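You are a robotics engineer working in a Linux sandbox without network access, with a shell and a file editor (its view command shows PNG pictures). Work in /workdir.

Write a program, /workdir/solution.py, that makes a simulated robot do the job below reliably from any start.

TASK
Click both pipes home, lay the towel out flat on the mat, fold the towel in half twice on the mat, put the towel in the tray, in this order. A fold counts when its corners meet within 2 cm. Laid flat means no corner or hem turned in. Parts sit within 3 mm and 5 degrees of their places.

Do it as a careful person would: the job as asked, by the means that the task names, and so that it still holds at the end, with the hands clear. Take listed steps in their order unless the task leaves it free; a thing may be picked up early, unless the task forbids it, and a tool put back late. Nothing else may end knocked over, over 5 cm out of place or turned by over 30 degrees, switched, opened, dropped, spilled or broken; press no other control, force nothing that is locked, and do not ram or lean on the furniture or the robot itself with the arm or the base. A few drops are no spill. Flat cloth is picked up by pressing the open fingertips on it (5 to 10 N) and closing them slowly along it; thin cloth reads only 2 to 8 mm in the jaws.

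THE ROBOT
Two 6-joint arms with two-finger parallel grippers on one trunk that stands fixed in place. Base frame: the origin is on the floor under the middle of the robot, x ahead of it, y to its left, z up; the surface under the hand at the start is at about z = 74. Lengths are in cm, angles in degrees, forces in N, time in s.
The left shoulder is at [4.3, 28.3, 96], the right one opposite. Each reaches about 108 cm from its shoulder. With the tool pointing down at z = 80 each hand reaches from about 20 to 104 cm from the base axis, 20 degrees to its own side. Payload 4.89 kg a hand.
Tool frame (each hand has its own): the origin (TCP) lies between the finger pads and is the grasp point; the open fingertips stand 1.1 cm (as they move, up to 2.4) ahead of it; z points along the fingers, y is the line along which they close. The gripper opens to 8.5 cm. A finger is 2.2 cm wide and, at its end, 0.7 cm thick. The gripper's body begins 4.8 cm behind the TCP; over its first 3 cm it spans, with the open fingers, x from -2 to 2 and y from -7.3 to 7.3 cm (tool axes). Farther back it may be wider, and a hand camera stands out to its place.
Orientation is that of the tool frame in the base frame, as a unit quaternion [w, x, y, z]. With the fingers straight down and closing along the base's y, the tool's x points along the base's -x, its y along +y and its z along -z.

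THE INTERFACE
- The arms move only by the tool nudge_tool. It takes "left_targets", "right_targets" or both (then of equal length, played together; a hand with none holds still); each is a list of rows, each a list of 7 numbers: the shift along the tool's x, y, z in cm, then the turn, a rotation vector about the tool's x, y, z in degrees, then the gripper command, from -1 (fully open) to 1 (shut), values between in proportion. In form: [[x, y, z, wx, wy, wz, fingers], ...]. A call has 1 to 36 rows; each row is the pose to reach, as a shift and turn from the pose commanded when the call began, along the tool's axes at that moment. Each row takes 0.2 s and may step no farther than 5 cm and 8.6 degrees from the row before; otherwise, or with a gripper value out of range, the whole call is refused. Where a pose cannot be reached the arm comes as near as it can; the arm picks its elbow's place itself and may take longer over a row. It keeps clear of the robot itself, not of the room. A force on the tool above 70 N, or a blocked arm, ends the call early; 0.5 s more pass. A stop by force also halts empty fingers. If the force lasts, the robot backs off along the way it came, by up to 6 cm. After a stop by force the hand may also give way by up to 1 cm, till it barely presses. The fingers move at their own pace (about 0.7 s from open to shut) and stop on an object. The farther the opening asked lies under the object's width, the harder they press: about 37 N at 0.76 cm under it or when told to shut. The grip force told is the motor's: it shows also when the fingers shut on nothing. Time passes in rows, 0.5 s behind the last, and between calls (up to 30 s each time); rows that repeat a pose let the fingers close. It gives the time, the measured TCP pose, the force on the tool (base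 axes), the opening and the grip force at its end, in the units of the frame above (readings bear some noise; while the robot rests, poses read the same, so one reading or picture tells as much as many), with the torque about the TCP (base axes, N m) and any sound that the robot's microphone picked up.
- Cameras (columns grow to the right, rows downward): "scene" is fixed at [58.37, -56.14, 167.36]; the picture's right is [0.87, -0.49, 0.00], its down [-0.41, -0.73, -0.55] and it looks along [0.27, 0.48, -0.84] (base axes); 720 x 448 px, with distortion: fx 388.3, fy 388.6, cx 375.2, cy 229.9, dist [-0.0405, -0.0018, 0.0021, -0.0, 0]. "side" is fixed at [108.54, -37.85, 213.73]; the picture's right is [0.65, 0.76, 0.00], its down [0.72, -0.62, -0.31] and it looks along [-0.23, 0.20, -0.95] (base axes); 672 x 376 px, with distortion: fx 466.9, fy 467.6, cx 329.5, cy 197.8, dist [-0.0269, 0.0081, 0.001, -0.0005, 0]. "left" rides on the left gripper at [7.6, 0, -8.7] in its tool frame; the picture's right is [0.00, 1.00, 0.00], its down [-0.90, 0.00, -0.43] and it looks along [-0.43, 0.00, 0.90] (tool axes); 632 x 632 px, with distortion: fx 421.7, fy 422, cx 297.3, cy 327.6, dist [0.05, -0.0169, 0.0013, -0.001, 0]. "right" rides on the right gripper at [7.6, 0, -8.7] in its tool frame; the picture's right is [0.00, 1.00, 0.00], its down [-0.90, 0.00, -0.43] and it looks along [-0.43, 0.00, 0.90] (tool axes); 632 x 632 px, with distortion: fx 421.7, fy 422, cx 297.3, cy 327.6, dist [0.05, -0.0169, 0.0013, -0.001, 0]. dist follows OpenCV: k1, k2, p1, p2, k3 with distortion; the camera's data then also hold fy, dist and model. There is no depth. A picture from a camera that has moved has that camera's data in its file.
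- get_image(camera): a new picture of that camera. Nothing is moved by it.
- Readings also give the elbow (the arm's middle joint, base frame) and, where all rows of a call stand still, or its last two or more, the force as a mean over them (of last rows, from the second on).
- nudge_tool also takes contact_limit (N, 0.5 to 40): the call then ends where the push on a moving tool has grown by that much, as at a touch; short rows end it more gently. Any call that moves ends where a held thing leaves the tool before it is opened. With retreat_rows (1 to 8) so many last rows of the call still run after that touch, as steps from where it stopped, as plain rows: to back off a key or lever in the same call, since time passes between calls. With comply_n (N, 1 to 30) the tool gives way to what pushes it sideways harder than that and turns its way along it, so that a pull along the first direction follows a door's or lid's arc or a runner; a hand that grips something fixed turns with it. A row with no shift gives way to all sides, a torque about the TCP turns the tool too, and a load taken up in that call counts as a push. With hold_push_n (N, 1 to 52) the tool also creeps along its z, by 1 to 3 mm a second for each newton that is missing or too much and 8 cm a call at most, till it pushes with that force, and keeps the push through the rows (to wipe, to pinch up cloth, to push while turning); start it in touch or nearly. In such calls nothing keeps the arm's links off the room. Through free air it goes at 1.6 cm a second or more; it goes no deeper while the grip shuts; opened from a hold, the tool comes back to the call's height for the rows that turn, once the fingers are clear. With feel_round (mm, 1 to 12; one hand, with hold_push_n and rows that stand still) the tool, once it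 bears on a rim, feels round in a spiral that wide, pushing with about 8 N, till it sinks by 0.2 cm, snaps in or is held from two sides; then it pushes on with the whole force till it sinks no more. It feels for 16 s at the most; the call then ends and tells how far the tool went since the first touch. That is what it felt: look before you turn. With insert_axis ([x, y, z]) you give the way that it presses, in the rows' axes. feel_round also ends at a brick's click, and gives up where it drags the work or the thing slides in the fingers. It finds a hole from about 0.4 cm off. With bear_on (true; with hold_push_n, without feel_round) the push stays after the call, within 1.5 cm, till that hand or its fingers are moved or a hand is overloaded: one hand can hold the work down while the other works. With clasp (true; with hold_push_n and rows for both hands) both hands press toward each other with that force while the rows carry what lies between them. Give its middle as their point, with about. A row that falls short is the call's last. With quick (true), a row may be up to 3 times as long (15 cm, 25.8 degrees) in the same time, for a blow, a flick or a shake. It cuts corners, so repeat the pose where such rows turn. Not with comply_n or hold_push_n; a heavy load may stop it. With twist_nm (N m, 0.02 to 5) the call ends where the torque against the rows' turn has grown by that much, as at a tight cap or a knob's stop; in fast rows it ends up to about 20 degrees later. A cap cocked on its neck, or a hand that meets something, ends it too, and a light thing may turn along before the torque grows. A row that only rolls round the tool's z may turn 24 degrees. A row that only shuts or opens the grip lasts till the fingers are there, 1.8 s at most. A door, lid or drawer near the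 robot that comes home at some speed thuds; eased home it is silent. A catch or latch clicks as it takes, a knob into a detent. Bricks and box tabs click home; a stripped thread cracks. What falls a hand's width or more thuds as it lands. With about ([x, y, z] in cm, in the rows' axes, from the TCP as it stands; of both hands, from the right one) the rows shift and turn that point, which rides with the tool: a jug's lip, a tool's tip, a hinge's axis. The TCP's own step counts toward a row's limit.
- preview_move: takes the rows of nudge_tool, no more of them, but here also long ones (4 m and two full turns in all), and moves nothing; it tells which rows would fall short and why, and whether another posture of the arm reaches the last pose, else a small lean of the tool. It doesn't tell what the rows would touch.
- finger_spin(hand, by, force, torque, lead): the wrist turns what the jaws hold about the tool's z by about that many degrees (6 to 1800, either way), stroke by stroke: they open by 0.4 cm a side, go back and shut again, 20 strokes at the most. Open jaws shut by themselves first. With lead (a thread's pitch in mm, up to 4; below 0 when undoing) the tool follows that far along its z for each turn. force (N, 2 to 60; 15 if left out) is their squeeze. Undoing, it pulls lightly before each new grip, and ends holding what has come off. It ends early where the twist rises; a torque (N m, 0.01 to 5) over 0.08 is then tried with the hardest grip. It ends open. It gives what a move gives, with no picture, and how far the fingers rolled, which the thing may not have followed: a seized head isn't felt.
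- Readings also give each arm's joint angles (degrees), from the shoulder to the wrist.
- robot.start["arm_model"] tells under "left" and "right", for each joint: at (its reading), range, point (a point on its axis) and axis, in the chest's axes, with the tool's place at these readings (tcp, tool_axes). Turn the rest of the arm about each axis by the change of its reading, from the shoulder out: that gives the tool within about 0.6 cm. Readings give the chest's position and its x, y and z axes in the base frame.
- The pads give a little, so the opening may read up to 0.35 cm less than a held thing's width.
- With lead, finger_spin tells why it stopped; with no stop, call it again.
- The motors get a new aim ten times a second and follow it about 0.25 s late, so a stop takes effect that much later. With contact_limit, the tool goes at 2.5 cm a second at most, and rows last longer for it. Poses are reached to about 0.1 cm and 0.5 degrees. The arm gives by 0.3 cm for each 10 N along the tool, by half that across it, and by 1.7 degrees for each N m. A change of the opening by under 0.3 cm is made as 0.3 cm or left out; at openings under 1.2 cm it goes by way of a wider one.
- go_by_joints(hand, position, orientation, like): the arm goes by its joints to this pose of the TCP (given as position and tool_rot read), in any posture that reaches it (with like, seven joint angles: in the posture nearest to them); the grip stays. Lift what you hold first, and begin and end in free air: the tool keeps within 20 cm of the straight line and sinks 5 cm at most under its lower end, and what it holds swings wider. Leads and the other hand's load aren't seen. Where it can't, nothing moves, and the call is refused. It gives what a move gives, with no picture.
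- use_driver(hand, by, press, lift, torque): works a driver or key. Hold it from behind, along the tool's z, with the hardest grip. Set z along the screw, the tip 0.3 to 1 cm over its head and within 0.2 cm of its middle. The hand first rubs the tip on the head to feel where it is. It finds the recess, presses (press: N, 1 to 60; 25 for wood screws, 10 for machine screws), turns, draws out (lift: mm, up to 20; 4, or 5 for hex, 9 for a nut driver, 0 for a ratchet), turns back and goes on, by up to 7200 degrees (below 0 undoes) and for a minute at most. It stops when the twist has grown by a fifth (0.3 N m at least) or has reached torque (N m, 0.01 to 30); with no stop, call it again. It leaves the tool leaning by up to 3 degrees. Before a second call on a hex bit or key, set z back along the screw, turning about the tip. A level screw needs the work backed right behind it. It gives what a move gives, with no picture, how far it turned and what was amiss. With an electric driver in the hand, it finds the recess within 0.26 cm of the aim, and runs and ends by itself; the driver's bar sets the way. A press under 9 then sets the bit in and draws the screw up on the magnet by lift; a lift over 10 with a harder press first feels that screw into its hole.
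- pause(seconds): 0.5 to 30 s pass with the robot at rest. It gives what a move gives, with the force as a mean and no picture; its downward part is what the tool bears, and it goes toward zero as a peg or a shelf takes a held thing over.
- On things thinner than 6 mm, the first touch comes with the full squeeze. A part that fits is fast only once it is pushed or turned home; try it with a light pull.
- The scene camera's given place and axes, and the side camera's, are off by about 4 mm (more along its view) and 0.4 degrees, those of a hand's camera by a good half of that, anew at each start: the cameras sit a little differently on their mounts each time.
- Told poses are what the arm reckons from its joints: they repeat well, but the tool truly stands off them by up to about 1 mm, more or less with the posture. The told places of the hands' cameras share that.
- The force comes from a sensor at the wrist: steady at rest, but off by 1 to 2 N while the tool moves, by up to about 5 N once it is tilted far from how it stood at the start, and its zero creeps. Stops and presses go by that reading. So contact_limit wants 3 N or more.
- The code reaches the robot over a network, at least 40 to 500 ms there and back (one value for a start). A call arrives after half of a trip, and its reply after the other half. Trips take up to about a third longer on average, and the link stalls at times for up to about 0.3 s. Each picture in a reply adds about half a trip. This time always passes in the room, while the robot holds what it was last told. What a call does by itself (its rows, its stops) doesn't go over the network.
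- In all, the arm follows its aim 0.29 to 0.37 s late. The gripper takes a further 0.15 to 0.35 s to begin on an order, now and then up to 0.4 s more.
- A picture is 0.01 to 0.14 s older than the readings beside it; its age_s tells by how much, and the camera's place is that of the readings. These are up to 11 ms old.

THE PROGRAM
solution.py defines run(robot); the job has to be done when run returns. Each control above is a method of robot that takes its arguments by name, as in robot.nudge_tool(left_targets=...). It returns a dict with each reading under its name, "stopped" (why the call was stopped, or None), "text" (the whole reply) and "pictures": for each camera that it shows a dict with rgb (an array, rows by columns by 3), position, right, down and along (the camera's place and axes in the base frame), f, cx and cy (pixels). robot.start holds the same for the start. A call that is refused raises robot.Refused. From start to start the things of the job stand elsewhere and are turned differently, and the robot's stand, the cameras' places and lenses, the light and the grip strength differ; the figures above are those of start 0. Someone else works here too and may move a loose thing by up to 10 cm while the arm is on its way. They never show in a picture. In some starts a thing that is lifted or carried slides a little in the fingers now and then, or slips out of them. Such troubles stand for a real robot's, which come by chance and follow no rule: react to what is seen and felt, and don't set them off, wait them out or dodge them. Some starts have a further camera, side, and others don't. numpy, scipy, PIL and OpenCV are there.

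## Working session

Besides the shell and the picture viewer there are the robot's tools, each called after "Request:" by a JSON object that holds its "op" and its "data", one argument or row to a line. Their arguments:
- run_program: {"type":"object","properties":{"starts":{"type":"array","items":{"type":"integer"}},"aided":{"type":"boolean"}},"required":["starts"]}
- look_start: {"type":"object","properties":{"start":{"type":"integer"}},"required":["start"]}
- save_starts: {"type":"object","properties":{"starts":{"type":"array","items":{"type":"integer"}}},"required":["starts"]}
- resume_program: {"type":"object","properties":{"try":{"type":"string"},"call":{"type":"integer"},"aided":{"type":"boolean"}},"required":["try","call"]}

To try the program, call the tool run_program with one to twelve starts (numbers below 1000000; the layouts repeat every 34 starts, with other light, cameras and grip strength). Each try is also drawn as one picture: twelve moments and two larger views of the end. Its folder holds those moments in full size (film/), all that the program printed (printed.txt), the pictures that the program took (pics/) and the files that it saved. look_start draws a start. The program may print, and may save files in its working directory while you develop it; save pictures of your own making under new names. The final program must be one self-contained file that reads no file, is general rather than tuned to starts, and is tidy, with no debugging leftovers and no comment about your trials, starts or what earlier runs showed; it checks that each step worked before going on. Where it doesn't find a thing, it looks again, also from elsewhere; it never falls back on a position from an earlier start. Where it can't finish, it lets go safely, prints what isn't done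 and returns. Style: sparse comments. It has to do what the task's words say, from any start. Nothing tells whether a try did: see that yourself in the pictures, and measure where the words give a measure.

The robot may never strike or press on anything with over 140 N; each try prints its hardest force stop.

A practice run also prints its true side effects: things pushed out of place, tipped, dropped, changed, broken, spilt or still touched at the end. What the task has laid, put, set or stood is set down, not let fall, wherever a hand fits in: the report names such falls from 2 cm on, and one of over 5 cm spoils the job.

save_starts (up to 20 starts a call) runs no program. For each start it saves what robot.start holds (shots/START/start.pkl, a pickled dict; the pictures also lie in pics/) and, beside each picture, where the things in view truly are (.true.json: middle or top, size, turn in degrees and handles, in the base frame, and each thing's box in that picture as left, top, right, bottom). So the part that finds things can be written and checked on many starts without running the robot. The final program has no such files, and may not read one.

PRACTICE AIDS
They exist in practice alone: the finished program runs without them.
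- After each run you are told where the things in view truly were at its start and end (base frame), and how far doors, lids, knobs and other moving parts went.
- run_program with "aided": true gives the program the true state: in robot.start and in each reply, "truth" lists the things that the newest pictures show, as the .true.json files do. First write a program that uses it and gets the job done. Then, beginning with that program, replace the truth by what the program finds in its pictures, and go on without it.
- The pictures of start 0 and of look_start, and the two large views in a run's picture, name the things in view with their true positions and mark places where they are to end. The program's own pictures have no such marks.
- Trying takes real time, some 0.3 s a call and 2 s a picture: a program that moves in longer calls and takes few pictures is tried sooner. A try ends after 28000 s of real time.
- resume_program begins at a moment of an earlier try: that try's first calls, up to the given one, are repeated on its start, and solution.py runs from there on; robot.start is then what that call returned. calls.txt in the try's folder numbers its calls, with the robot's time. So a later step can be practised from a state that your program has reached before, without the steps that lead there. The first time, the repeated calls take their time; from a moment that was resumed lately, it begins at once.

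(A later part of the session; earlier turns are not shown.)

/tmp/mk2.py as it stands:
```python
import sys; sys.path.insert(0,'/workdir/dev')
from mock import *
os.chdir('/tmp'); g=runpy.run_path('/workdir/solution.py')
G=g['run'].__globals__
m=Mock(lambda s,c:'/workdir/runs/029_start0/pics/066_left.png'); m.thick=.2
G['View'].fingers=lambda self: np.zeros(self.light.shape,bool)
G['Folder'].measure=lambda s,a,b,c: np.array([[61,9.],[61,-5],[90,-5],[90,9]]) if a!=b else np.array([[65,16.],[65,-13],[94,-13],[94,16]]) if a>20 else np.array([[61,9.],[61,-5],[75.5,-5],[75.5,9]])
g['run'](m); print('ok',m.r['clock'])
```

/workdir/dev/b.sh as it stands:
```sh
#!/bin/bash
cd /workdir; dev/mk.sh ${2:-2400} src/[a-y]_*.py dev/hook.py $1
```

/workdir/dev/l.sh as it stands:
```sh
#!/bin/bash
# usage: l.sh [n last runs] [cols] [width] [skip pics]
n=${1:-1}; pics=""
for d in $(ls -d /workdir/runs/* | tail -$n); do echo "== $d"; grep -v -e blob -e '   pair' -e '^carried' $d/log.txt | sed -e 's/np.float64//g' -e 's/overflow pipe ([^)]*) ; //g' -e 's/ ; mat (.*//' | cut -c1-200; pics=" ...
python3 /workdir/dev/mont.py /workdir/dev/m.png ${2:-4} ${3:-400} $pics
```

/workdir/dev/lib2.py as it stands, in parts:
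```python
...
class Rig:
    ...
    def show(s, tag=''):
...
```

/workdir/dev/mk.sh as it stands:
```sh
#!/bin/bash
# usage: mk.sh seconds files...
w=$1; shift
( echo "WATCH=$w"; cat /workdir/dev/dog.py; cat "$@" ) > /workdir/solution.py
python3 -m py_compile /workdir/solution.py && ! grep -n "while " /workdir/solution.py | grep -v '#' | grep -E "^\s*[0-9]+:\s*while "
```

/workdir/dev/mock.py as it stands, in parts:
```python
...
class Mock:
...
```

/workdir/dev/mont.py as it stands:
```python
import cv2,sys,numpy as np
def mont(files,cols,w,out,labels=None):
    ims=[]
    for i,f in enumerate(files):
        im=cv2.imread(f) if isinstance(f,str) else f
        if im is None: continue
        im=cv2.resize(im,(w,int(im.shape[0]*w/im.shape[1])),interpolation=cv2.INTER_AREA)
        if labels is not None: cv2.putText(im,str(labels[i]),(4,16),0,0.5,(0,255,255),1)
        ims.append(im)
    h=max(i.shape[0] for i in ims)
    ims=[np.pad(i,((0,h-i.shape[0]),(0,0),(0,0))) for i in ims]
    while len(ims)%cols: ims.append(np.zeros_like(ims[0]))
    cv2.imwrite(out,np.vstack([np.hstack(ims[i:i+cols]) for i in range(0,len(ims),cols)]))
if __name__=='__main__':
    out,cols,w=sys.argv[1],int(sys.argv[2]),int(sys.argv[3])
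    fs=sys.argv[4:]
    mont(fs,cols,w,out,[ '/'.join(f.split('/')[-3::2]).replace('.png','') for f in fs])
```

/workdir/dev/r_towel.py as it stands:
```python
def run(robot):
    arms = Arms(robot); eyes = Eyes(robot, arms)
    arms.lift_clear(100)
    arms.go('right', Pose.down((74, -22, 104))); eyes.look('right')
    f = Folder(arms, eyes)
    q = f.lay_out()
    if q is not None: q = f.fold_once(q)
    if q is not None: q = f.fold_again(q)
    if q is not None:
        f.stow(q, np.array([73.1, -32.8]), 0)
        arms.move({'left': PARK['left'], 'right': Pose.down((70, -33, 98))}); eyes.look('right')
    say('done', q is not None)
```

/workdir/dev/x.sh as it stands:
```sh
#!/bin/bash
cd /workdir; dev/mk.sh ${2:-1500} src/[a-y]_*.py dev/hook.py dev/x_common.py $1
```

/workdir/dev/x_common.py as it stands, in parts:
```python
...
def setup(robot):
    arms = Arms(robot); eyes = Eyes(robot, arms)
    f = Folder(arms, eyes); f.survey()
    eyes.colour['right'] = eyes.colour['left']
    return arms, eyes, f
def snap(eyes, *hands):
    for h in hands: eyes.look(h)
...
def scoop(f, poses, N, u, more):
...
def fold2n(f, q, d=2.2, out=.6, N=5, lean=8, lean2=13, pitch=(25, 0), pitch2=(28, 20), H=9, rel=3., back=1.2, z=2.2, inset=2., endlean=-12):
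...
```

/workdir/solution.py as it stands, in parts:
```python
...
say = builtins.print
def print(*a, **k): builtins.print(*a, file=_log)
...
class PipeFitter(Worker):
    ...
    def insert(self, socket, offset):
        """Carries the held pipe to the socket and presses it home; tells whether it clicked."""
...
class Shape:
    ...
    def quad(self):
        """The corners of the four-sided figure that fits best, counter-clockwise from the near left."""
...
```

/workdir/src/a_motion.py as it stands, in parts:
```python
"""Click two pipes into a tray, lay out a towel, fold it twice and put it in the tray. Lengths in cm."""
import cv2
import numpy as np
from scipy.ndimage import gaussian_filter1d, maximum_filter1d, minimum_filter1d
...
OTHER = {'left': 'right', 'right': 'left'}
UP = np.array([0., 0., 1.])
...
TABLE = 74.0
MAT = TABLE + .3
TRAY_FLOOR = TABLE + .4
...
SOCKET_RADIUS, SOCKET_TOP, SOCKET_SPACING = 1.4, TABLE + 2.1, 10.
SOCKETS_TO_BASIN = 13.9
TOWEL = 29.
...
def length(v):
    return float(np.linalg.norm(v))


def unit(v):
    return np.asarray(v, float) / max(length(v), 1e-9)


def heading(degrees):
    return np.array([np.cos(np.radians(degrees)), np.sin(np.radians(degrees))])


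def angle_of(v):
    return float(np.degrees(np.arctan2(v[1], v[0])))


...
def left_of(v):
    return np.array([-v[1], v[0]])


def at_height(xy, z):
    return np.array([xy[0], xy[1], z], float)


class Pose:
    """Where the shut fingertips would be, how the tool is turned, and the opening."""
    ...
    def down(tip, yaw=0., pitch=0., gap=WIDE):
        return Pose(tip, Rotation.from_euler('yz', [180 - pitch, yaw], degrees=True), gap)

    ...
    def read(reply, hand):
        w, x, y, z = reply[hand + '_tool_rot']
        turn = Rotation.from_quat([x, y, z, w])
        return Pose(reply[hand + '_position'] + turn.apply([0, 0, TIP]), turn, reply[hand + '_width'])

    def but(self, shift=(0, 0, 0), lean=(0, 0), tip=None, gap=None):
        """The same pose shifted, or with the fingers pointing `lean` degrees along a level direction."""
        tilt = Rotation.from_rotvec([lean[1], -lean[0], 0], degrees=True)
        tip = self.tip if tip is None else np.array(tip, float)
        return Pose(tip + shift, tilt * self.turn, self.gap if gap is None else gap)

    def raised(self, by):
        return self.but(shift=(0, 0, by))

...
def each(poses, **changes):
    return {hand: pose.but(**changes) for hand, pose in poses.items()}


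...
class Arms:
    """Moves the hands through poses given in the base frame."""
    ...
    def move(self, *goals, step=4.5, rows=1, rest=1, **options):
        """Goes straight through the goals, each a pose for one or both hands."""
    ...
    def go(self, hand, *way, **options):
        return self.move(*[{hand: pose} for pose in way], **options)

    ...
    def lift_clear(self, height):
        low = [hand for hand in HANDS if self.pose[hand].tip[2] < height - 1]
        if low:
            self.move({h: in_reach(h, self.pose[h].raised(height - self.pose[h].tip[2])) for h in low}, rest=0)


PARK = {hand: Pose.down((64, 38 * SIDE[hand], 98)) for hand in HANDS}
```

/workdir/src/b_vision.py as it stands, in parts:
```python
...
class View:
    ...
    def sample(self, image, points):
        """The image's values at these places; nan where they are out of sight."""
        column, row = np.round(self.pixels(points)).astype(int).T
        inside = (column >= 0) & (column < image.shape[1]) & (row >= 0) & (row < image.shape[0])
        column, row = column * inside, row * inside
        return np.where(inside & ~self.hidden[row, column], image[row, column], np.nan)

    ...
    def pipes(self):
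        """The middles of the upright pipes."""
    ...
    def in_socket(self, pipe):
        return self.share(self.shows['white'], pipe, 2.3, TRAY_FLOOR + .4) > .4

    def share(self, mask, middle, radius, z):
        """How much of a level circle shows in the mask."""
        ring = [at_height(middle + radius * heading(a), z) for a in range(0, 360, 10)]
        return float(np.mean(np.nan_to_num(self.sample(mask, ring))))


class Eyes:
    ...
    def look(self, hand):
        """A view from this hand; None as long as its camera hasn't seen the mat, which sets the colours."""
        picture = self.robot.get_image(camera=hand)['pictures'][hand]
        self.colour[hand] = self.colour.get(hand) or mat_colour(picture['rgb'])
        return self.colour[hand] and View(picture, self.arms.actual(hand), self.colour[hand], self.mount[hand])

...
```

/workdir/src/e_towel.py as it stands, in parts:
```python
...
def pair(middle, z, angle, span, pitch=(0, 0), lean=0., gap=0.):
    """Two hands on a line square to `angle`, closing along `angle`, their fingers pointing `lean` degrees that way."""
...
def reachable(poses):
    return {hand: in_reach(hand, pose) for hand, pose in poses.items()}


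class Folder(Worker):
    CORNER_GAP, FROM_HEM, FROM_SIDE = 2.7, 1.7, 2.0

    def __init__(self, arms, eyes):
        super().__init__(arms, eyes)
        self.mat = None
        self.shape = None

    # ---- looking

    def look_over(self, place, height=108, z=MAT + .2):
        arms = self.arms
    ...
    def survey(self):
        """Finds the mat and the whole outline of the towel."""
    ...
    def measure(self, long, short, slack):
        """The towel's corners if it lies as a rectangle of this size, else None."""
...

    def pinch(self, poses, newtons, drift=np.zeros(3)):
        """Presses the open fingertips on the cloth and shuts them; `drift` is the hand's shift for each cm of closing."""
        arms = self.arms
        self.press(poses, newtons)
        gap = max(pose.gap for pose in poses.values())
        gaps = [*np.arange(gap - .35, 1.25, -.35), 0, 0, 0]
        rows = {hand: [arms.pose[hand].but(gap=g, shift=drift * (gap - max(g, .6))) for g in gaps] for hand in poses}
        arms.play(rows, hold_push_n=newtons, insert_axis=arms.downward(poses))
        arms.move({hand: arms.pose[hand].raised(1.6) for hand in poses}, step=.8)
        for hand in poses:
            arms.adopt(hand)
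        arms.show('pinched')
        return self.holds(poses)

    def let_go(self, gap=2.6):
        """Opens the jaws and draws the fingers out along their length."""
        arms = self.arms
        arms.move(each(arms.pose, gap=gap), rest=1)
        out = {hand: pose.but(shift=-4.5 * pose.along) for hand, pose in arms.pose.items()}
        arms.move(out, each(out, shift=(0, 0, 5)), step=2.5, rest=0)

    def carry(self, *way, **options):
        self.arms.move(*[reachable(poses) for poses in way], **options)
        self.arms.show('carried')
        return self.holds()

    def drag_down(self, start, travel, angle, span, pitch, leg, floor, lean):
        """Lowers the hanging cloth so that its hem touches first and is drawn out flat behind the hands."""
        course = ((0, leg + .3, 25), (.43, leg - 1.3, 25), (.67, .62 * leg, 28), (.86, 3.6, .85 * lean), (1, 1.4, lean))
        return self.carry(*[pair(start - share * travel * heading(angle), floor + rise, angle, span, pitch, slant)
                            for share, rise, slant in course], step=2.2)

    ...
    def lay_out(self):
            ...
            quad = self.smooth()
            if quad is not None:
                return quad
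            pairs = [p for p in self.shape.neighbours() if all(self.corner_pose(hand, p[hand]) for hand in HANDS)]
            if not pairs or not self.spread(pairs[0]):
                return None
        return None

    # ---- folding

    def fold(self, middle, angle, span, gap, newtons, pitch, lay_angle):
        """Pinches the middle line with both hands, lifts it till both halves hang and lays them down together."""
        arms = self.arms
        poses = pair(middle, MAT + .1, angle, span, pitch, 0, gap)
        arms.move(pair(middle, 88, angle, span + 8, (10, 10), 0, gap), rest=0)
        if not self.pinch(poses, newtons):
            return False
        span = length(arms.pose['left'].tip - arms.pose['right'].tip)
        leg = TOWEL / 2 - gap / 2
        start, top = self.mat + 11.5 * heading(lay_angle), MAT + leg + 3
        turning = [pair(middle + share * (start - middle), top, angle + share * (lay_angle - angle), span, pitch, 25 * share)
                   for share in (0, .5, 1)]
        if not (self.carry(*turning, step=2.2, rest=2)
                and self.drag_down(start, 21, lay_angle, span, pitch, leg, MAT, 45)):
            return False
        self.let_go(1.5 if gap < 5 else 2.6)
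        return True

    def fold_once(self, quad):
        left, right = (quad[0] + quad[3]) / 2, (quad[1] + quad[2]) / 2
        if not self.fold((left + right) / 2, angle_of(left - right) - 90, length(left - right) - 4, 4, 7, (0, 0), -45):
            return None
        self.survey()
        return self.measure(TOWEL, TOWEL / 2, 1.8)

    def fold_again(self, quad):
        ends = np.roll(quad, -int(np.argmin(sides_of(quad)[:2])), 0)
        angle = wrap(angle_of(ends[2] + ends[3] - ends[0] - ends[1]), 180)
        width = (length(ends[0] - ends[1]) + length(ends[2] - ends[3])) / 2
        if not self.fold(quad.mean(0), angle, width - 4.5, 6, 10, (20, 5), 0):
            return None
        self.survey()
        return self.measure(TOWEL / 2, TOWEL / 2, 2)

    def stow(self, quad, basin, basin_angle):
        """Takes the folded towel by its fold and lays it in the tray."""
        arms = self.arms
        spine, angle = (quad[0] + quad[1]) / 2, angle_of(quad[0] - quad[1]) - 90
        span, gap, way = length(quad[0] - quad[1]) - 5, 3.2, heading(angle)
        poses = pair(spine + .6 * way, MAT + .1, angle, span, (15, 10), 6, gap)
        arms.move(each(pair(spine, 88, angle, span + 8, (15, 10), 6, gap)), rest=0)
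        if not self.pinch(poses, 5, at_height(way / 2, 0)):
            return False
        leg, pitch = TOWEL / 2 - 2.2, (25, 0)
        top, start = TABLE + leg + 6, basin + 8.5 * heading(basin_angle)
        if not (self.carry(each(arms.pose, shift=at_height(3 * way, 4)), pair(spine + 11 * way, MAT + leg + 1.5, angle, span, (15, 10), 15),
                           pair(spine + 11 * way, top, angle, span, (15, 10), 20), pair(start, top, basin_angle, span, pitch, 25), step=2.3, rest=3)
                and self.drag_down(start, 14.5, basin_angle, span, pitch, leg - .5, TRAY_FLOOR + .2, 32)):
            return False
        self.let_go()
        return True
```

```bash
cd /workdir; dev/l.sh 1 4 470 2
```

```text
== /workdir/runs/033_start0
      TRUTH 137.6 towel ([[90.8, -6.7, 75.3], [61.8, -5.7, 74.9], [61.2, -5.6, 74.9], [90.7, -6.3, 74.9]], 'top', 75.4, 'D', [29.0, 0.6, 29.5, 0.6, 29.6, 28.9])
measure [[61.6, 9.1], [61.3, -5.6], [90.7, -6.7], [91.2, 7.9]] sides [14.7 29.4 14.7 29.7] diag 33.2 32.8 strays [0.1 0.4] area 435
pressed t 145.9 | l [62.42, 7.03, 74.99] F[-0.9, 1.0, 6.6] w2.81 | r [62.39, -3.63, 74.54] F[0.0, 1.8, 4.5] w2.83  
scooped t 150.1 | l [65.47, 6.98, 78.42] F[-0.8, -1.2, -0.9] w0.17 | r [65.49, -3.73, 78.01] F[0.2, -0.6, -0.4] w0.24  
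      TRUTH 150.1 towel ([[90.8, -6.7, 75.3], [65.2, -5.5, 79.2], [65.2, -5.7, 78.6], [90.7, -6.3, 74.9]], 'top', 79.2, 'D', [25.9, 0.6, 25.8, 0.6, 25.8, 25.9])
over t 154.5 | l [87.83, 6.14, 76.43] F[0.2, -2.7, 0.4] w0.17 | r [87.39, -4.52, 76.46] F[0.7, 1.5, 1.4] w0.24  
      TRUTH 154.5 towel ([[91.4, -6.5, 75.4], [87.4, -6.5, 76.9], [87.2, -6.5, 76.4], [91.2, -6.1, 74.9]], 'top', 77.6, 'D', [4.3, 0.5, 4.3, 0.7, 4.3, 4.3]) ; leaflet ([114.5, -23.3, 87.3], 0, -81.0)
      TRUTH 156.3 towel ([[91.5, -6.5, 75.2], [89.3, -6.9, 74.8], [88.4, -6.8, 74.9], [91.3, -6.1, 74.8]], 'top', 76.6, 'D', [2.3, 0.9, 3.0, 0.6, 3.1, 2.2])
measure [[76.3, 8.1], [76.1, -6.7], [91.5, -6.8], [91.2, 8.1]] sides [14.8 15.3 14.9 14.9] diag 21.3 21.1 strays [0.3 0.2] area 224
```

View /workdir/dev/m.png

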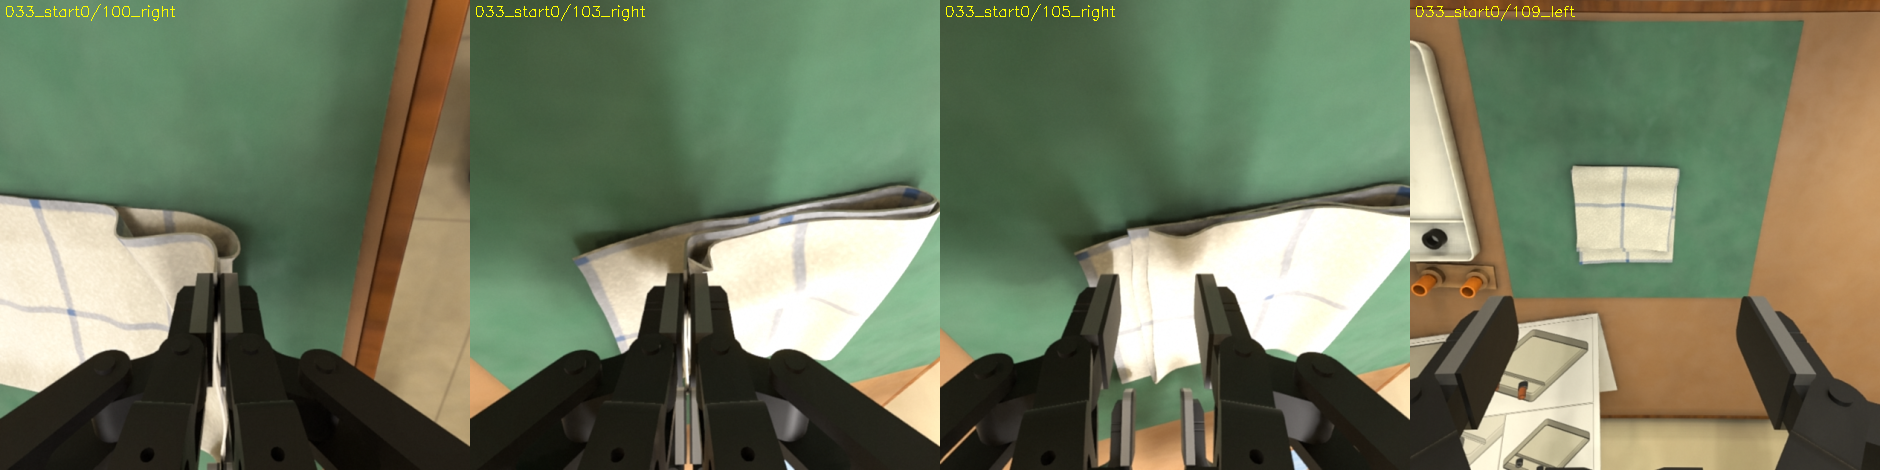

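```bash
cd /workdir; cat >> dev/x_common.py <<'E'
def stow2(f, q, d=3., out=.8, N=5, lean=8, lean2=13, pitch=(22, 5), basin=np.array([73.1, -32.8]), ba=0, travel=14.5, ahead=8.5, endlean=32, inset=2.4, rel=2.6):
    arms, eyes = f.arms, f.eyes
    spine, a = (q[0] + q[1]) / 2, angle_of(q[0] - q[1]) - 90
    span, gap, u = length(q[0] - q[1]) - 2 * inset, d + out, heading(a)
    arms.move(reachable(pair(spine, 88, a, span + 8, pitch, lean, gap)), rest=0)
    scoop(f, pair(spine + (gap / 2 - out) * u, MAT + .1, a, span, pitch, lean, gap), N, u, lean2 - lean)
    snap(eyes, 'right')
    span = length(arms.pose['left'].tip - arms.pose['right'].tip)
    leg = TOWEL / 2 - d + .8
    top, start = TABLE + leg + 6, basin + ahead * heading(ba)
    f.carry(pair(spine + 11 * u, MAT + leg + 1.5, a, span, pitch, 15), pair(spine + 11 * u, top, a, span, pitch, 20), pair(start, top, ba, span, pitch, 25), step=2.3, rest=3)
    snap(eyes, 'right')
    f.drag_down(start, travel, ba, span, pitch, leg - .5, TRAY_FLOOR + .2, endlean)
    arms.show('laid'); snap(eyes, 'right')
    f.let_go(rel)
    arms.move({'left': PARK['left'], 'right': Pose.down((70, -33, 98))}); eyes.look('right')
E
cat > dev/x1.py <<'E'
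def run(robot):
    arms, eyes, f = setup(robot)
    q = f.measure(TOWEL, TOWEL/2, 2)
    q = fold2n(f, q, back=-1., H=11, endlean=-4, z=2.)
    stow2(f, q)
E
dev/x.sh dev/x1.py; python3 /tmp/mk2.py
```

```text
ok 55.4
```

Request:
{"op": "resume_program", "data": {
  "try": "030_start0",
  "call": 66,
  "aided": true
}}

```text
start 0: the program ran to its end; ended at 194 s after 31 calls; force stops 0; side effects: none; picture: runs/034_start0/film.png
truly, at the start (base frame, cm): overflow pipe middle [94.2, -23.0, 76.6], turned 177.0 degrees; overflow pipe middle [93.8, -30.0, 76.6], turned 177.0 degrees; towel middle [77.6, 34.7, 75.7], its own corners [[74.4, 43.0, 74.1], [81.9, 38.4, 74.1], [79.9, 20.9, 74.5], [66.4, 36.3, 74.2]], 32% lying open; mat top [79.0, 1.7, 74.3], turned -90.0 degrees; wet tray top [73.1, -32.8, 74.4], turned -90.0 degrees; tray middle [76.0, -32.8, 75.4], turned -90.0 degrees; pipe holder middle [94.0, -26.5, 74.8], turned -93.0 degrees
truly, at the end (base frame, cm): overflow pipe middle [94.2, -23.0, 76.6], turned 177.0 degrees; overflow pipe middle [93.8, -30.0, 76.6], turned 177.0 degrees; towel middle [72.8, -33.0, 74.8], its own corners [[80.7, -40.2, 75.2], [80.7, -39.0, 75.1], [77.5, -40.7, 74.8], [80.1, -39.9, 74.8]], 28% lying open; mat top [79.0, 1.7, 74.3], turned -90.0 degrees; wet tray top [73.1, -32.8, 74.4], turned -90.0 degrees; tray middle [76.0, -32.8, 75.4], turned -90.0 degrees; pipe holder middle [94.0, -26.5, 74.8], turned -93.0 degrees
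```

```bash
cd /workdir; dev/l.sh 1 4 470 2
```

```text
== /workdir/runs/034_start0
      TRUTH 137.6 towel ([[90.8, -6.7, 75.3], [61.8, -5.7, 74.9], [61.2, -5.6, 74.9], [90.7, -6.3, 74.9]], 'top', 75.4, 'D', [29.0, 0.6, 29.5, 0.6, 29.6, 28.9])
measure [[61.6, 9.1], [61.3, -5.6], [90.7, -6.7], [91.2, 7.9]] sides [14.7 29.4 14.7 29.7] diag 33.2 32.8 strays [0.1 0.4] area 435
pressed t 145.9 | l [62.42, 7.03, 74.99] F[-0.9, 1.0, 6.6] w2.81 | r [62.39, -3.63, 74.54] F[0.0, 1.8, 4.5] w2.83  
scooped t 150.1 | l [65.47, 6.98, 78.42] F[-0.8, -1.2, -0.9] w0.17 | r [65.49, -3.73, 78.01] F[0.2, -0.6, -0.4] w0.24  
      TRUTH 150.1 towel ([[90.8, -6.7, 75.3], [65.2, -5.5, 79.2], [65.2, -5.7, 78.6], [90.7, -6.3, 74.9]], 'top', 79.2, 'D', [25.9, 0.6, 25.8, 0.6, 25.8, 25.9])
over t 154.9 | l [90.01, 6.08, 76.21] F[0.2, -3.1, 1.1] w0.17 | r [89.57, -4.62, 76.28] F[0.8, 1.5, 2.4] w0.24  
      TRUTH 154.9 towel ([[91.4, -6.4, 74.8], [89.6, -6.6, 76.8], [89.4, -6.6, 76.2], [91.2, -6.0, 74.4]], 'top', 77.4, 'D', [2.7, 0.6, 2.6, 0.6, 2.4, 2.9]) ; leaflet ([114.5, -23.3, 87.3], 0, -81.0)
      TRUTH 156.7 towel ([[91.3, -6.5, 74.9], [91.6, -6.5, 75.1], [89.4, -6.5, 76.4], [91.1, -6.1, 74.4]], 'top', 76.4, 'D', [0.4, 2.6, 2.7, 0.7, 2.4, 0.9])
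      TRUTH 163.0 towel ([[91.3, -6.5, 74.8], [91.7, -6.5, 75.0], [90.5, -6.4, 75.0], [91.1, -6.1, 74.4]], 'top', 76.3, 'D', [0.4, 1.2, 0.9, 0.6, 0.8, 0.9])
measure [[77.0, 8.1], [77.1, -6.8], [91.9, -6.4], [91.5, 8.1]] sides [14.9 14.8 14.5 14.4] diag 20.8 20.7 strays [0.4 0.1] area 215
pressed t 171.2 | l [78.24, 5.81, 74.89] F[-2.9, 0.7, 5.3] w3.89 | r [78.23, -4.38, 74.6] F[-0.5, -0.4, 4.0] w3.84  
scooped t 175.9 | l [81.85, 5.81, 78.3] F[-0.9, -0.7, -0.9] w1.15 | r [81.75, -4.37, 78.31] F[0.8, -0.4, -0.2] w0.43  
      TRUTH 175.9 towel ([[93.1, -6.2, 74.9], [93.3, -6.2, 75.1], [90.6, -7.2, 74.7], [92.8, -5.8, 74.5]], 'top', 80.1, 'D', [0.3, 2.9, 2.6, 0.6, 2.7, 0.9])
      TRUTH 182.1 towel ([[83.1, -40.2, 78.2], [82.9, -38.6, 78.4], [83.4, -40.6, 81.9], [82.2, -39.4, 78.0]], 'top', 93.9, 'D', [1.6, 4.1, 4.3, 1.2, 3.7, 1.1])
laid t 186.1 | l [67.31, -27.78, 75.77] F[-0.7, -1.0, -1.1] w1.13 | r [67.06, -37.86, 76.0] F[1.2, -0.7, -0.1] w0.43  
      TRUTH 186.1 towel ([[80.7, -40.2, 75.2], [80.7, -39.0, 75.2], [77.5, -40.8, 74.8], [80.0, -39.9, 74.9]], 'top', 77.6, 'D', [1.2, 3.7, 2.7, 0.8, 3.3, 1.2])
      TRUTH 193.6 towel ([[80.7, -40.2, 75.2], [80.7, -39.0, 75.1], [77.5, -40.7, 74.8], [80.1, -39.9, 74.8]], 'top', 76.4, 'D', [1.2, 3.6, 2.7, 0.8, 3.3, 1.1])
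```

View /workdir/dev/m.png

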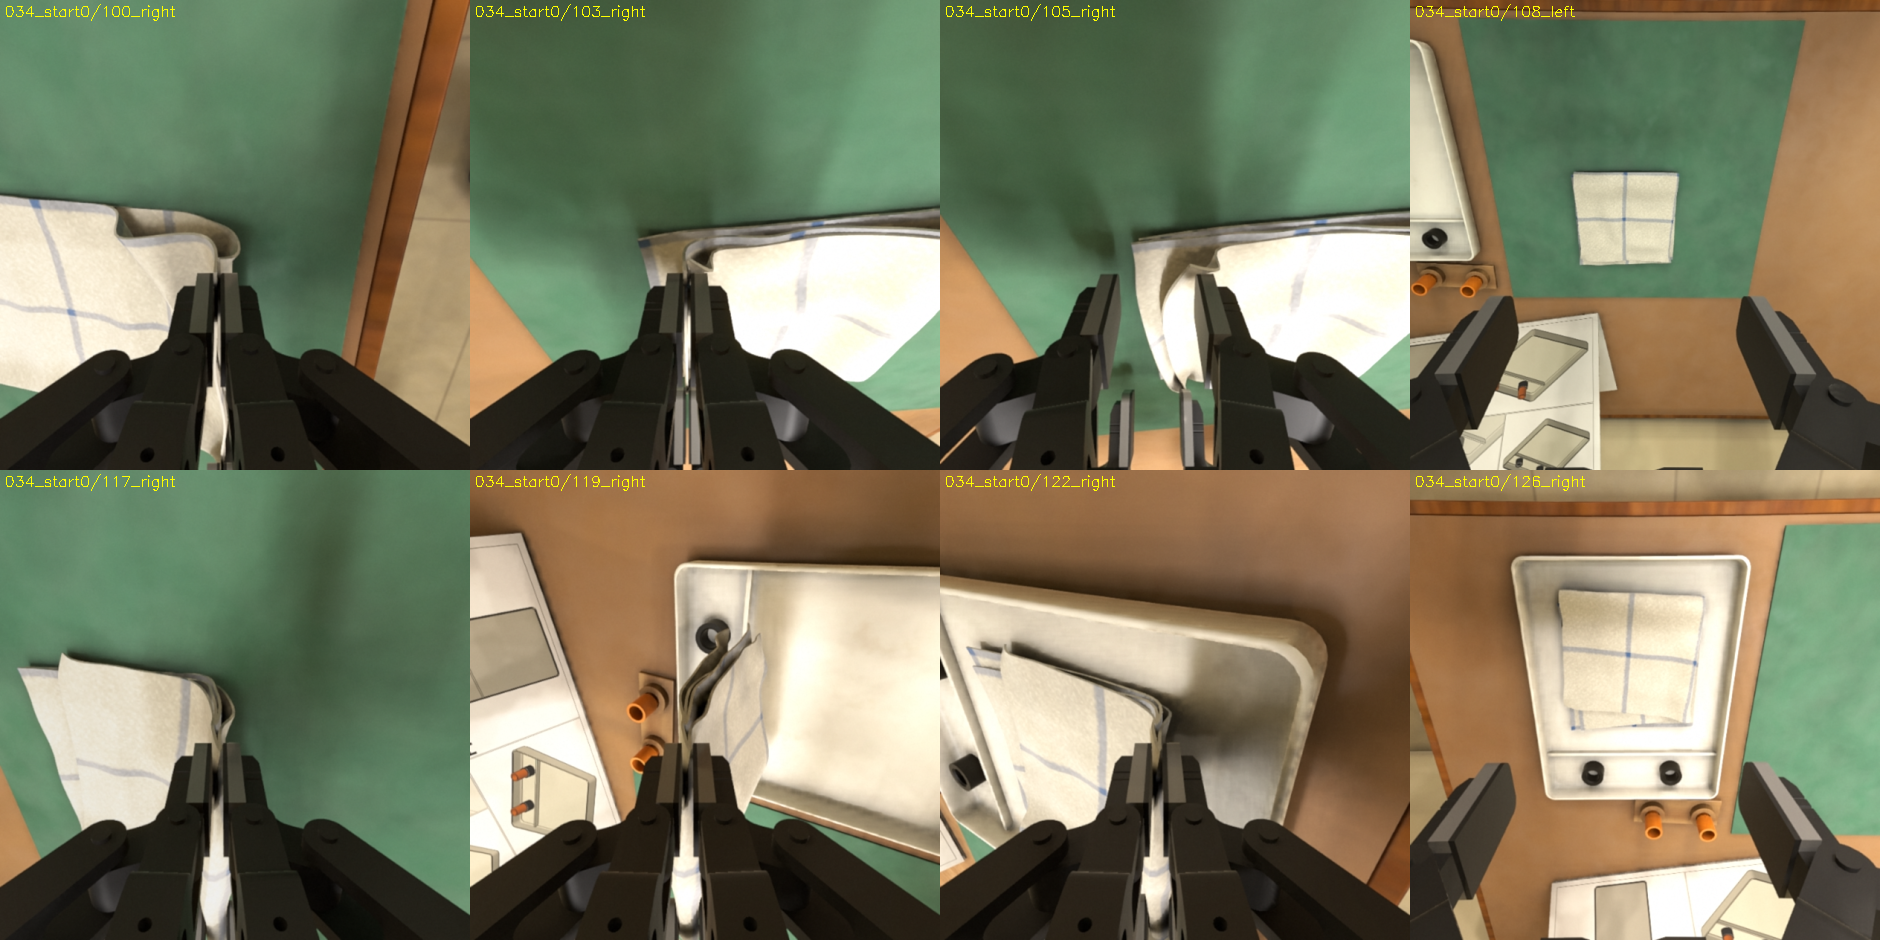

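```bash
cd /workdir; cat > dev/x1.py <<'E'
def run(robot):
    arms, eyes, f = setup(robot)
    q = f.measure(TOWEL, TOWEL/2, 2)
    q = fold2n(f, q, back=-1., H=11, endlean=-4, z=2., lean=3, lean2=6, N=7)
    stow2(f, q, lean=3, lean2=5, N=7, d=2.6, pitch=(25, 0))
E
dev/x.sh dev/x1.py; python3 /tmp/mk2.py
```

```text
ok 55.2
```

Request:
{"op": "resume_program", "data": {
  "try": "030_start0",
  "call": 66,
  "aided": true
}}

```text
start 0: the program ran to its end; ended at 194 s after 31 calls; force stops 0; side effects: none; picture: runs/035_start0/film.png
truly, at the start (base frame, cm): overflow pipe middle [94.2, -23.0, 76.6], turned 177.0 degrees; overflow pipe middle [93.8, -30.0, 76.6], turned 177.0 degrees; towel middle [77.6, 34.7, 75.7], its own corners [[74.4, 43.0, 74.1], [81.9, 38.4, 74.1], [79.9, 20.9, 74.5], [66.4, 36.3, 74.2]], 32% lying open; mat top [79.0, 1.7, 74.3], turned -90.0 degrees; wet tray top [73.1, -32.8, 74.4], turned -90.0 degrees; tray middle [76.0, -32.8, 75.4], turned -90.0 degrees; pipe holder middle [94.0, -26.5, 74.8], turned -93.0 degrees
truly, at the end (base frame, cm): overflow pipe middle [94.2, -23.0, 76.6], turned 177.0 degrees; overflow pipe middle [93.8, -30.0, 76.6], turned 177.0 degrees; towel middle [73.1, -33.2, 74.9], its own corners [[79.8, -40.8, 74.9], [80.1, -40.0, 74.9], [79.0, -40.3, 75.1], [79.2, -40.7, 74.5]], 26% lying open; mat top [79.0, 1.7, 74.3], turned -90.0 degrees; wet tray top [73.1, -32.8, 74.4], turned -90.0 degrees; tray middle [76.0, -32.8, 75.4], turned -90.0 degrees; pipe holder middle [94.0, -26.5, 74.8], turned -93.0 degrees
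```

```bash
cd /workdir; dev/l.sh 1 4 400 2 | tail -n +4
```

```text
pressed t 145.8 | l [62.46, 7.02, 74.84] F[-1.1, -0.5, 6.7] w2.83 | r [62.44, -3.68, 74.39] F[-0.1, 0.6, 10.1] w2.88  
scooped t 149.9 | l [65.57, 6.93, 78.05] F[-0.9, -0.8, -0.4] w0.17 | r [65.42, -3.82, 77.69] F[0.1, -0.1, -0.3] w0.31  
      TRUTH 149.9 towel ([[90.4, -6.3, 75.3], [65.2, -5.4, 79.4], [65.2, -5.5, 78.9], [90.3, -6.0, 74.9]], 'top', 79.4, 'D', [25.5, 0.5, 25.4, 0.5, 25.5, 25.5])
over t 154.8 | l [89.94, 6.04, 76.18] F[0.4, -2.5, 0.6] w0.17 | r [89.57, -4.73, 76.34] F[0.6, 1.3, 0.4] w0.31  
      TRUTH 154.8 towel ([[90.7, -6.3, 74.5], [89.6, -6.3, 77.5], [89.5, -6.4, 77.0], [90.5, -6.0, 74.4]], 'top', 77.8, 'D', [3.2, 0.5, 2.8, 0.4, 2.8, 3.2]) ; leaflet ([114.5, -23.3, 87.3], 0, -81.0)
      TRUTH 156.6 towel ([[90.6, -6.5, 74.6], [92.2, -6.5, 74.4], [91.7, -5.5, 74.7], [90.4, -6.1, 74.4]], 'top', 77.2, 'D', [1.6, 1.2, 1.5, 0.5, 1.5, 1.8])
      TRUTH 163.1 towel ([[90.6, -6.5, 74.6], [92.1, -6.6, 74.4], [91.4, -6.5, 74.7], [90.4, -6.2, 74.4]], 'top', 76.4, 'D', [1.5, 0.8, 1.1, 0.4, 0.8, 1.7])
measure [[78.2, 9.1], [77.1, -5.8], [91.7, -7.0], [93.5, 7.8]] sides [15.  14.7 15.  15.4] diag 21.1 21.4 strays [1.1 0.6] area 223
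pressed t 171.5 | l [78.95, 6.62, 74.85] F[-1.0, -0.1, 6.9] w3.48 | r [78.31, -3.59, 74.49] F[0.7, 1.7, 8.8] w3.48  
scooped t 176.1 | l [82.24, 6.4, 78.06] F[-1.1, -0.3, -0.9] w0.19 | r [81.52, -3.88, 77.81] F[-0.5, -0.6, -1.0] w0.67  
      TRUTH 176.1 towel ([[91.5, -6.9, 74.6], [92.9, -7.3, 74.4], [91.9, -7.3, 74.8], [91.4, -6.6, 74.4]], 'top', 79.1, 'D', [1.5, 1.1, 0.9, 0.4, 0.6, 1.7])
      TRUTH 182.2 towel ([[82.0, -40.5, 79.1], [82.0, -39.2, 79.0], [82.2, -39.4, 80.3], [81.5, -40.2, 79.2]], 'top', 93.8, 'D', [1.3, 1.3, 1.5, 0.6, 1.6, 1.1])
laid t 186.2 | l [67.04, -27.65, 75.94] F[-0.7, -1.5, -0.5] w0.19 | r [67.05, -37.84, 76.0] F[0.7, -0.7, 0.5] w0.65  
      TRUTH 186.2 towel ([[79.7, -40.8, 74.9], [80.1, -40.1, 74.9], [78.9, -40.3, 75.1], [79.2, -40.7, 74.6]], 'top', 77.1, 'D', [0.8, 1.2, 0.7, 0.6, 1.0, 1.1])
      TRUTH 193.6 towel ([[79.8, -40.8, 74.9], [80.1, -40.0, 74.9], [79.0, -40.3, 75.1], [79.2, -40.7, 74.5]], 'top', 76.3, 'D', [0.9, 1.2, 0.7, 0.7, 1.0, 1.2])
```

View /workdir/dev/m.png

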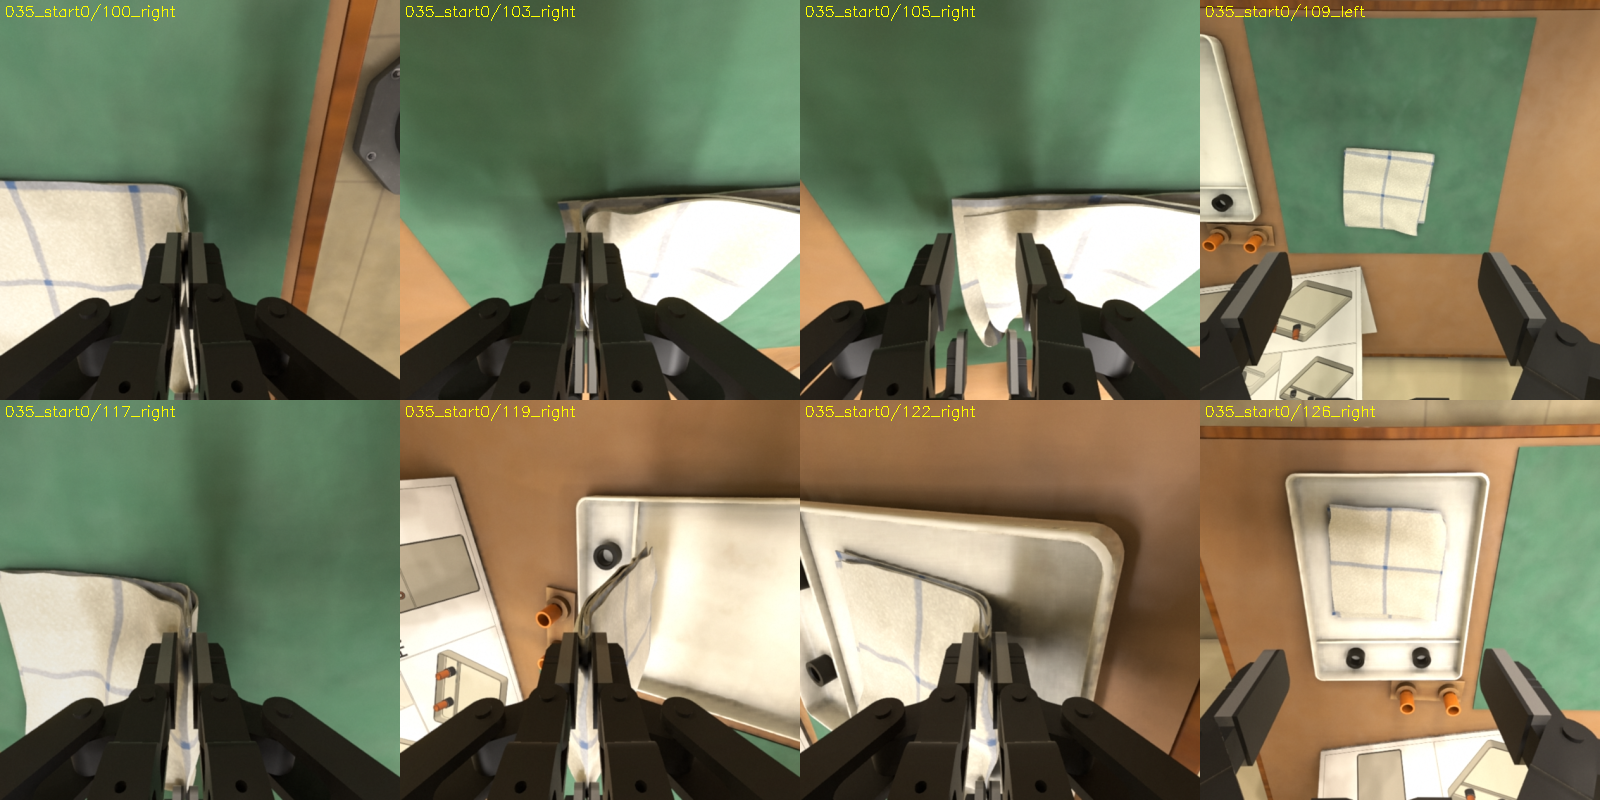

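```bash
cd /workdir; python3 - <<'E'
p='src/e_towel.py'; s=open(p).read()
i=s.index("    # ---- folding")
s=s[:i]+'''    # ---- folding

    def lies_as(self, quad):
        """Whether the outline near the right hand is still where it was."""
        view, near = self.eyes.look('right'), self.arms.pose['right'].tip[:2]
        border = [(a + share * (b - a), left_of(unit(b - a))) for a, b in zip(quad, np.roll(quad, -1, 0))
                  for share in np.linspace(.1, .9, 17)]
        wrong = [view.sample(view.shows[colour], [at_height(point + depth * inward, MAT) for point, inward in border
                                                 if length(point - near) < 12] or [at_height(near, MAT)])
                 for colour, depth in (('mat', 1), ('white', -1.2))]
        print('lies_as', [(int(np.nansum(w)), int(np.isfinite(w).sum())) for w in wrong])
        return np.nansum(wrong) <= .1 * np.isfinite(wrong).sum()

    def approach(self, quad, poses):
        wide = {hand: pose.but(shift=at_height(4 * unit(pose.tip[:2] - poses[OTHER[hand]].tip[:2]), 13)) for hand, pose in poses.items()}
        self.arms.move(reachable(wide), reachable(each(poses, shift=(0, 0, 6))))
        return self.lies_as(quad)

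    def take_edge(self, quad, depth, lean):
        """Pins the near edge with the inner fingers and sweeps all its layers up against them with the outer ones."""
        angle, gap = angle_of(quad[0] - quad[1]) - 90, depth + .7
        way = heading(angle)
        poses = pair(quad[:2].mean(0) + (depth - gap / 2) * way, MAT + .1, angle, length(quad[0] - quad[1]) - 4.4, self.PITCH, lean, gap)
        if not self.approach(quad, poses):
            return False
        if self.pinch(poses, 7, at_height(way / 2, 0), at_height(2.5 * way, 4)):
            view = self.eyes.look('right')
            places = [at_height(quad[1] + along * way + across * left_of(way), MAT + .1)
                      for along in (.4, .8, 1.2) for across in np.arange(.5, 4, .5)]
            behind = np.nansum(view.sample(view.shows['white'] | view.shows['blue'], places))
            print('left behind', behind, np.isfinite(view.sample(view.light, places)).sum())
            if behind < 4:
                return True
        self.arms.move(each(poses, shift=at_height(.6 * way, 1), lean=25 * way, gap=0), step=1)
        self.let_go()
        return False

    def held_span(self):
        return length(self.arms.pose['left'].tip - self.arms.pose['right'].tip)

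    def fold_once(self, quad):
        """Pinches the middle line, lifts it till both halves hang and lays them down as a strip that points ahead."""
        left, right = (quad[0] + quad[3]) / 2, (quad[1] + quad[2]) / 2
        middle, angle, gap = (left + right) / 2, angle_of(left - right) - 90, 4
        poses = pair(middle, MAT + .1, angle, length(left - right) - 4, gap=gap)
        if not self.approach(quad, poses):
            return
        if not self.pinch(poses, 7):
            return self.let_go()
        span, leg = self.held_span(), (TOWEL - gap) / 2
        start = self.mat + (-3, -16.5)
        turning = [pair(middle + share * (start - middle), MAT + leg + 3, angle - share * (90 + angle), span, lean=28 * share)
                   for share in np.linspace(0, 1, 5)]
        if self.carry(*turning, step=2.2, rest=2) and self.drag_down(start, 20, -90, span, (0, 0), leg, MAT, 42):
            self.let_go(1.5)

    def fold_again(self, quad, lean):
        """Carries the near end of the strip over onto the far end."""
        arms, depth = self.arms, 2.2
        if not self.take_edge(quad, depth, lean):
            return
        near, far, span = quad[:2].mean(0), quad[2:].mean(0), self.held_span()
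        way, first, last = unit(far - near), angle_of(quad[0] - quad[1]) - 90, angle_of(quad[3] - quad[2]) - 90
        end = far - (depth + .7) * way
        if self.carry(pair(near + 8.2 * way, MAT + 8.8, first, span, self.PITCH, 5),
                      pair((near + far) / 2, MAT + 11, angle_of(way), span, (27, 10), 0),
                      pair(end - 4 * way, MAT + 7, last + 2, span, (28, 18), -6), pair(end, MAT + 2, last + 2, span, (28, 18), -6), step=1.8):
            self.eyes.look('right')
            arms.move(each(arms.pose, gap=3, shift=at_height(1.2 * way, 0)), rows=3)
            arms.move(reachable(each(arms.pose, shift=at_height(.5 * way, 3))), reachable(each(arms.pose, shift=at_height(-2 * way, 9))),
                      step=1.5, rest=0)

    def sight_basin(self, near, span):
        """Finds the tray's basin by its two pipes, with the towel hanging from the hands."""
        for offset in ((0, 8), (6, 8), (-6, 8), (0, 0), (0, 16)):
            if not self.carry(pair(near + offset, 100, 0, span, self.PITCH, 15), step=2.3, rest=2):
                return None
            view = self.eyes.look('right')
            basin = view.basin()
            print('basin', basin)
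            if basin:
                return basin

    def stow(self, quad, near):
        """Takes the folded towel by its fold and lays it in the tray; gives the basin's middle."""
        depth = 2.6
        if not self.take_edge(quad, depth, 3):
            return None
        angle, span, leg = angle_of(quad[0] - quad[1]) - 90, self.held_span(), TOWEL / 2 - depth + .3
        over = quad[:2].mean(0) + 11 * heading(angle)
        found = (self.carry(pair(over, MAT + leg + 2, angle, span, self.PITCH, 15), pair(over, MAT + leg + 7, angle, span, self.PITCH, 15),
                            step=2.3, rest=0) and self.sight_basin(near, span))
        if not found:
            return None
        basin, angle = found
        start = basin + 7.5 * heading(angle)
        if (self.carry(pair(start, TABLE + leg + 6.5, angle, span, self.PITCH, 25), step=2.3, rest=3)
                and self.drag_down(start, 14, angle, span, self.PITCH, leg, TRAY_FLOOR + .2, 32)):
            self.let_go()
            return basin
'''
s=s.replace("""    CORNER_GAP, FROM_HEM, FROM_SIDE = 2.7, 1.7, 2.0
""","""    CORNER_GAP, FROM_HEM, FROM_SIDE = 2.7, 1.7, 2.0
    PITCH = (25, 0)
""")
s=s.replace("def pinch(self, poses, newtons, drift=np.zeros(3)):","def pinch(self, poses, newtons, drift=np.zeros(3), lift=1.6 * UP):")
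s=s.replace("arms.move({hand: arms.pose[hand].raised(1.6) for hand in poses}, step=.8)","arms.move({hand: arms.pose[hand].but(shift=lift) for hand in poses}, step=.9)")
s=s.replace("""        arms.move(out, each(out, shift=(0, 0, 5)), step=2.5, rest=0)""","""        arms.move(reachable(out), reachable(each(out, shift=(0, 0, 5))), step=2.5, rest=0)""")
open(p,'w').write(s)

p='src/b_vision.py'; s=open(p).read()
s=s.replace('''    def share(self, mask, middle, radius, z):''','''    def basin(self, sockets=()):
        """The middle and heading of the tray's basin, from its sockets and the pipes in them."""
        marks = list(sockets) + [pipe for pipe in self.pipes() if self.in_socket(pipe)]
        for first, second in combinations(marks, 2):
            if abs(length(first - second) - SOCKET_SPACING) < .8:
                ahead = left_of(unit(first - second))
                ahead *= np.sign(ahead[0])
                return (first + second) / 2 - SOCKETS_TO_BASIN * ahead, angle_of(ahead)

    def share(self, mask, middle, radius, z):''')
open(p,'w').write(s)
p='src/a_motion.py'; s=open(p).read()
s=s.replace('import cv2\n','from itertools import combinations\n\nimport cv2\n',1)
open(p,'w').write(s)
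E
cat > dev/r_full.py <<'E'
def run(robot):
    arms = Arms(robot); eyes = Eyes(robot, arms)
    arms.lift_clear(100); arms.go('left', PARK['left'], rest=0)
    n = PipeFitter(arms, eyes).run()
    f = Folder(arms, eyes); done = None
    q = f.lay_out()
    if q is not None:
        f.fold_once(q); f.survey(); q = f.measure(TOWEL, TOWEL / 2, 1.8)
    if q is not None:
        f.fold_again(q, 3); f.survey(); q = f.measure(TOWEL / 2, TOWEL / 2, 2)
    if q is not None:
        done = f.stow(q, np.array([73.1, -32.8]))
        arms.move({'left': PARK['left'], 'right': Pose.down((70, -33, 98))}); eyes.look('right')
    say(n, done is not None)
E
sed -i 's/^    arms.lift_clear(100)$/&/' dev/r_full.py; dev/b.sh dev/r_full.py 4000; cat > /tmp/mk3.py <<'E'
import sys; sys.path.insert(0,'/workdir/dev')
from mock import *
os.chdir('/tmp'); g=runpy.run_path('/workdir/solution.py')
G=g['run'].__globals__
m=Mock(lambda s,c:s.pic); m.thick=.2; m.pic='/workdir/runs/029_start0/pics/066_left.png'
arms=G['Arms'](m); eyes=G['Eyes'](m,arms); eyes.look('right'); f=G['Folder'](arms,eyes)
mv=arms.move
def chk(*goals,**k):
    for goal in goals:
        for h,p in goal.items():
            if G['spare_reach'](h,p)<1: print('REACH',h,p.tip.round(1),round(G['spare_reach'](h,p),1))
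    return mv(*goals,**k)
arms.move=chk
G['View'].fingers=lambda self: np.zeros(self.light.shape,bool)
f.survey(); q=f.measure(29,29,2); f.fold_once(q); print(m.r['clock'])
m.pic='/workdir/runs/030_start0/pics/087_left.png'; f.survey(); q=f.measure(29,14.5,2); f.fold_again(q,3); print(m.r['clock'])
la=f.lies_as; f.lies_as=lambda q: la(q) or True
m.pic='/workdir/runs/035_start0/pics/100_right.png';  f.fold_again(q,3); print(m.r['clock'])
m.pic='/workdir/runs/034_start0/pics/108_left.png'; f.survey(); q=f.measure(14.5,14.5,2)
m.pic='/workdir/runs/035_start0/pics/117_right.png'; G['View'].basin=lambda s:(np.array([73.1,-32.8]),0.)
print(f.stow(q,np.array([73.1,-32.8])), m.r['clock'])
E
python3 /tmp/mk3.py; grep -v -e blob -e carried /tmp/log.txt | cut -c1-150
```

```text
26.7
49.3
68.2
[ 73.1 -32.8] 99.7
measure [[64.8, 16.3], [66.3, -13.0], [95.2, -11.0], [93.8, 18.0]] sides [29.3 29.  29.1 29.1] diag 40.9 41.5 strays [0.5 0.3] area 849
lies_as [(0, 17), (0, 17)]
pinched t 14.5 | l [79.39, 15.14, 75.0] F[0.0, 0.0, 0.0] w0.2 | r [80.65, -10.03, 75.0] F[0.0, 0.0, 0.0] w0.2  
measure [[61.6, 9.1], [61.3, -5.6], [90.7, -6.8], [91.2, 7.9]] sides [14.7 29.5 14.6 29.7] diag 33.2 32.8 strays [0.2 0.3] area 434
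lies_as [(0, 24), (0, 24)]
pinched t 45.0 | l [65.93, 6.79, 77.4] F[0.0, 0.0, 0.0] w0.2 | r [65.73, -3.46, 77.4] F[0.0, 0.0, 0.0] w0.2  
left behind 21.0 21
lies_as [(12, 24), (0, 24)]
pinched t 59.9 | l [65.93, 6.79, 77.4] F[0.0, 0.0, 0.0] w0.2 | r [65.73, -3.46, 77.4] F[0.0, 0.0, 0.0] w0.2  
left behind 0.0 21
measure [[77.0, 8.1], [77.1, -6.8], [91.9, -6.4], [91.5, 8.1]] sides [14.9 14.8 14.5 14.4] diag 20.8 20.7 strays [0.4 0.1] area 215
lies_as [(17, 33), (4, 33)]
pinched t 84.5 | l [81.84, 5.92, 77.4] F[0.0, 0.0, 0.0] w0.2 | r [81.86, -4.56, 77.4] F[0.0, 0.0, 0.0] w0.2  
left behind 0.0 21
basin (array([ 73.1, -32.8]), 0.0)
```

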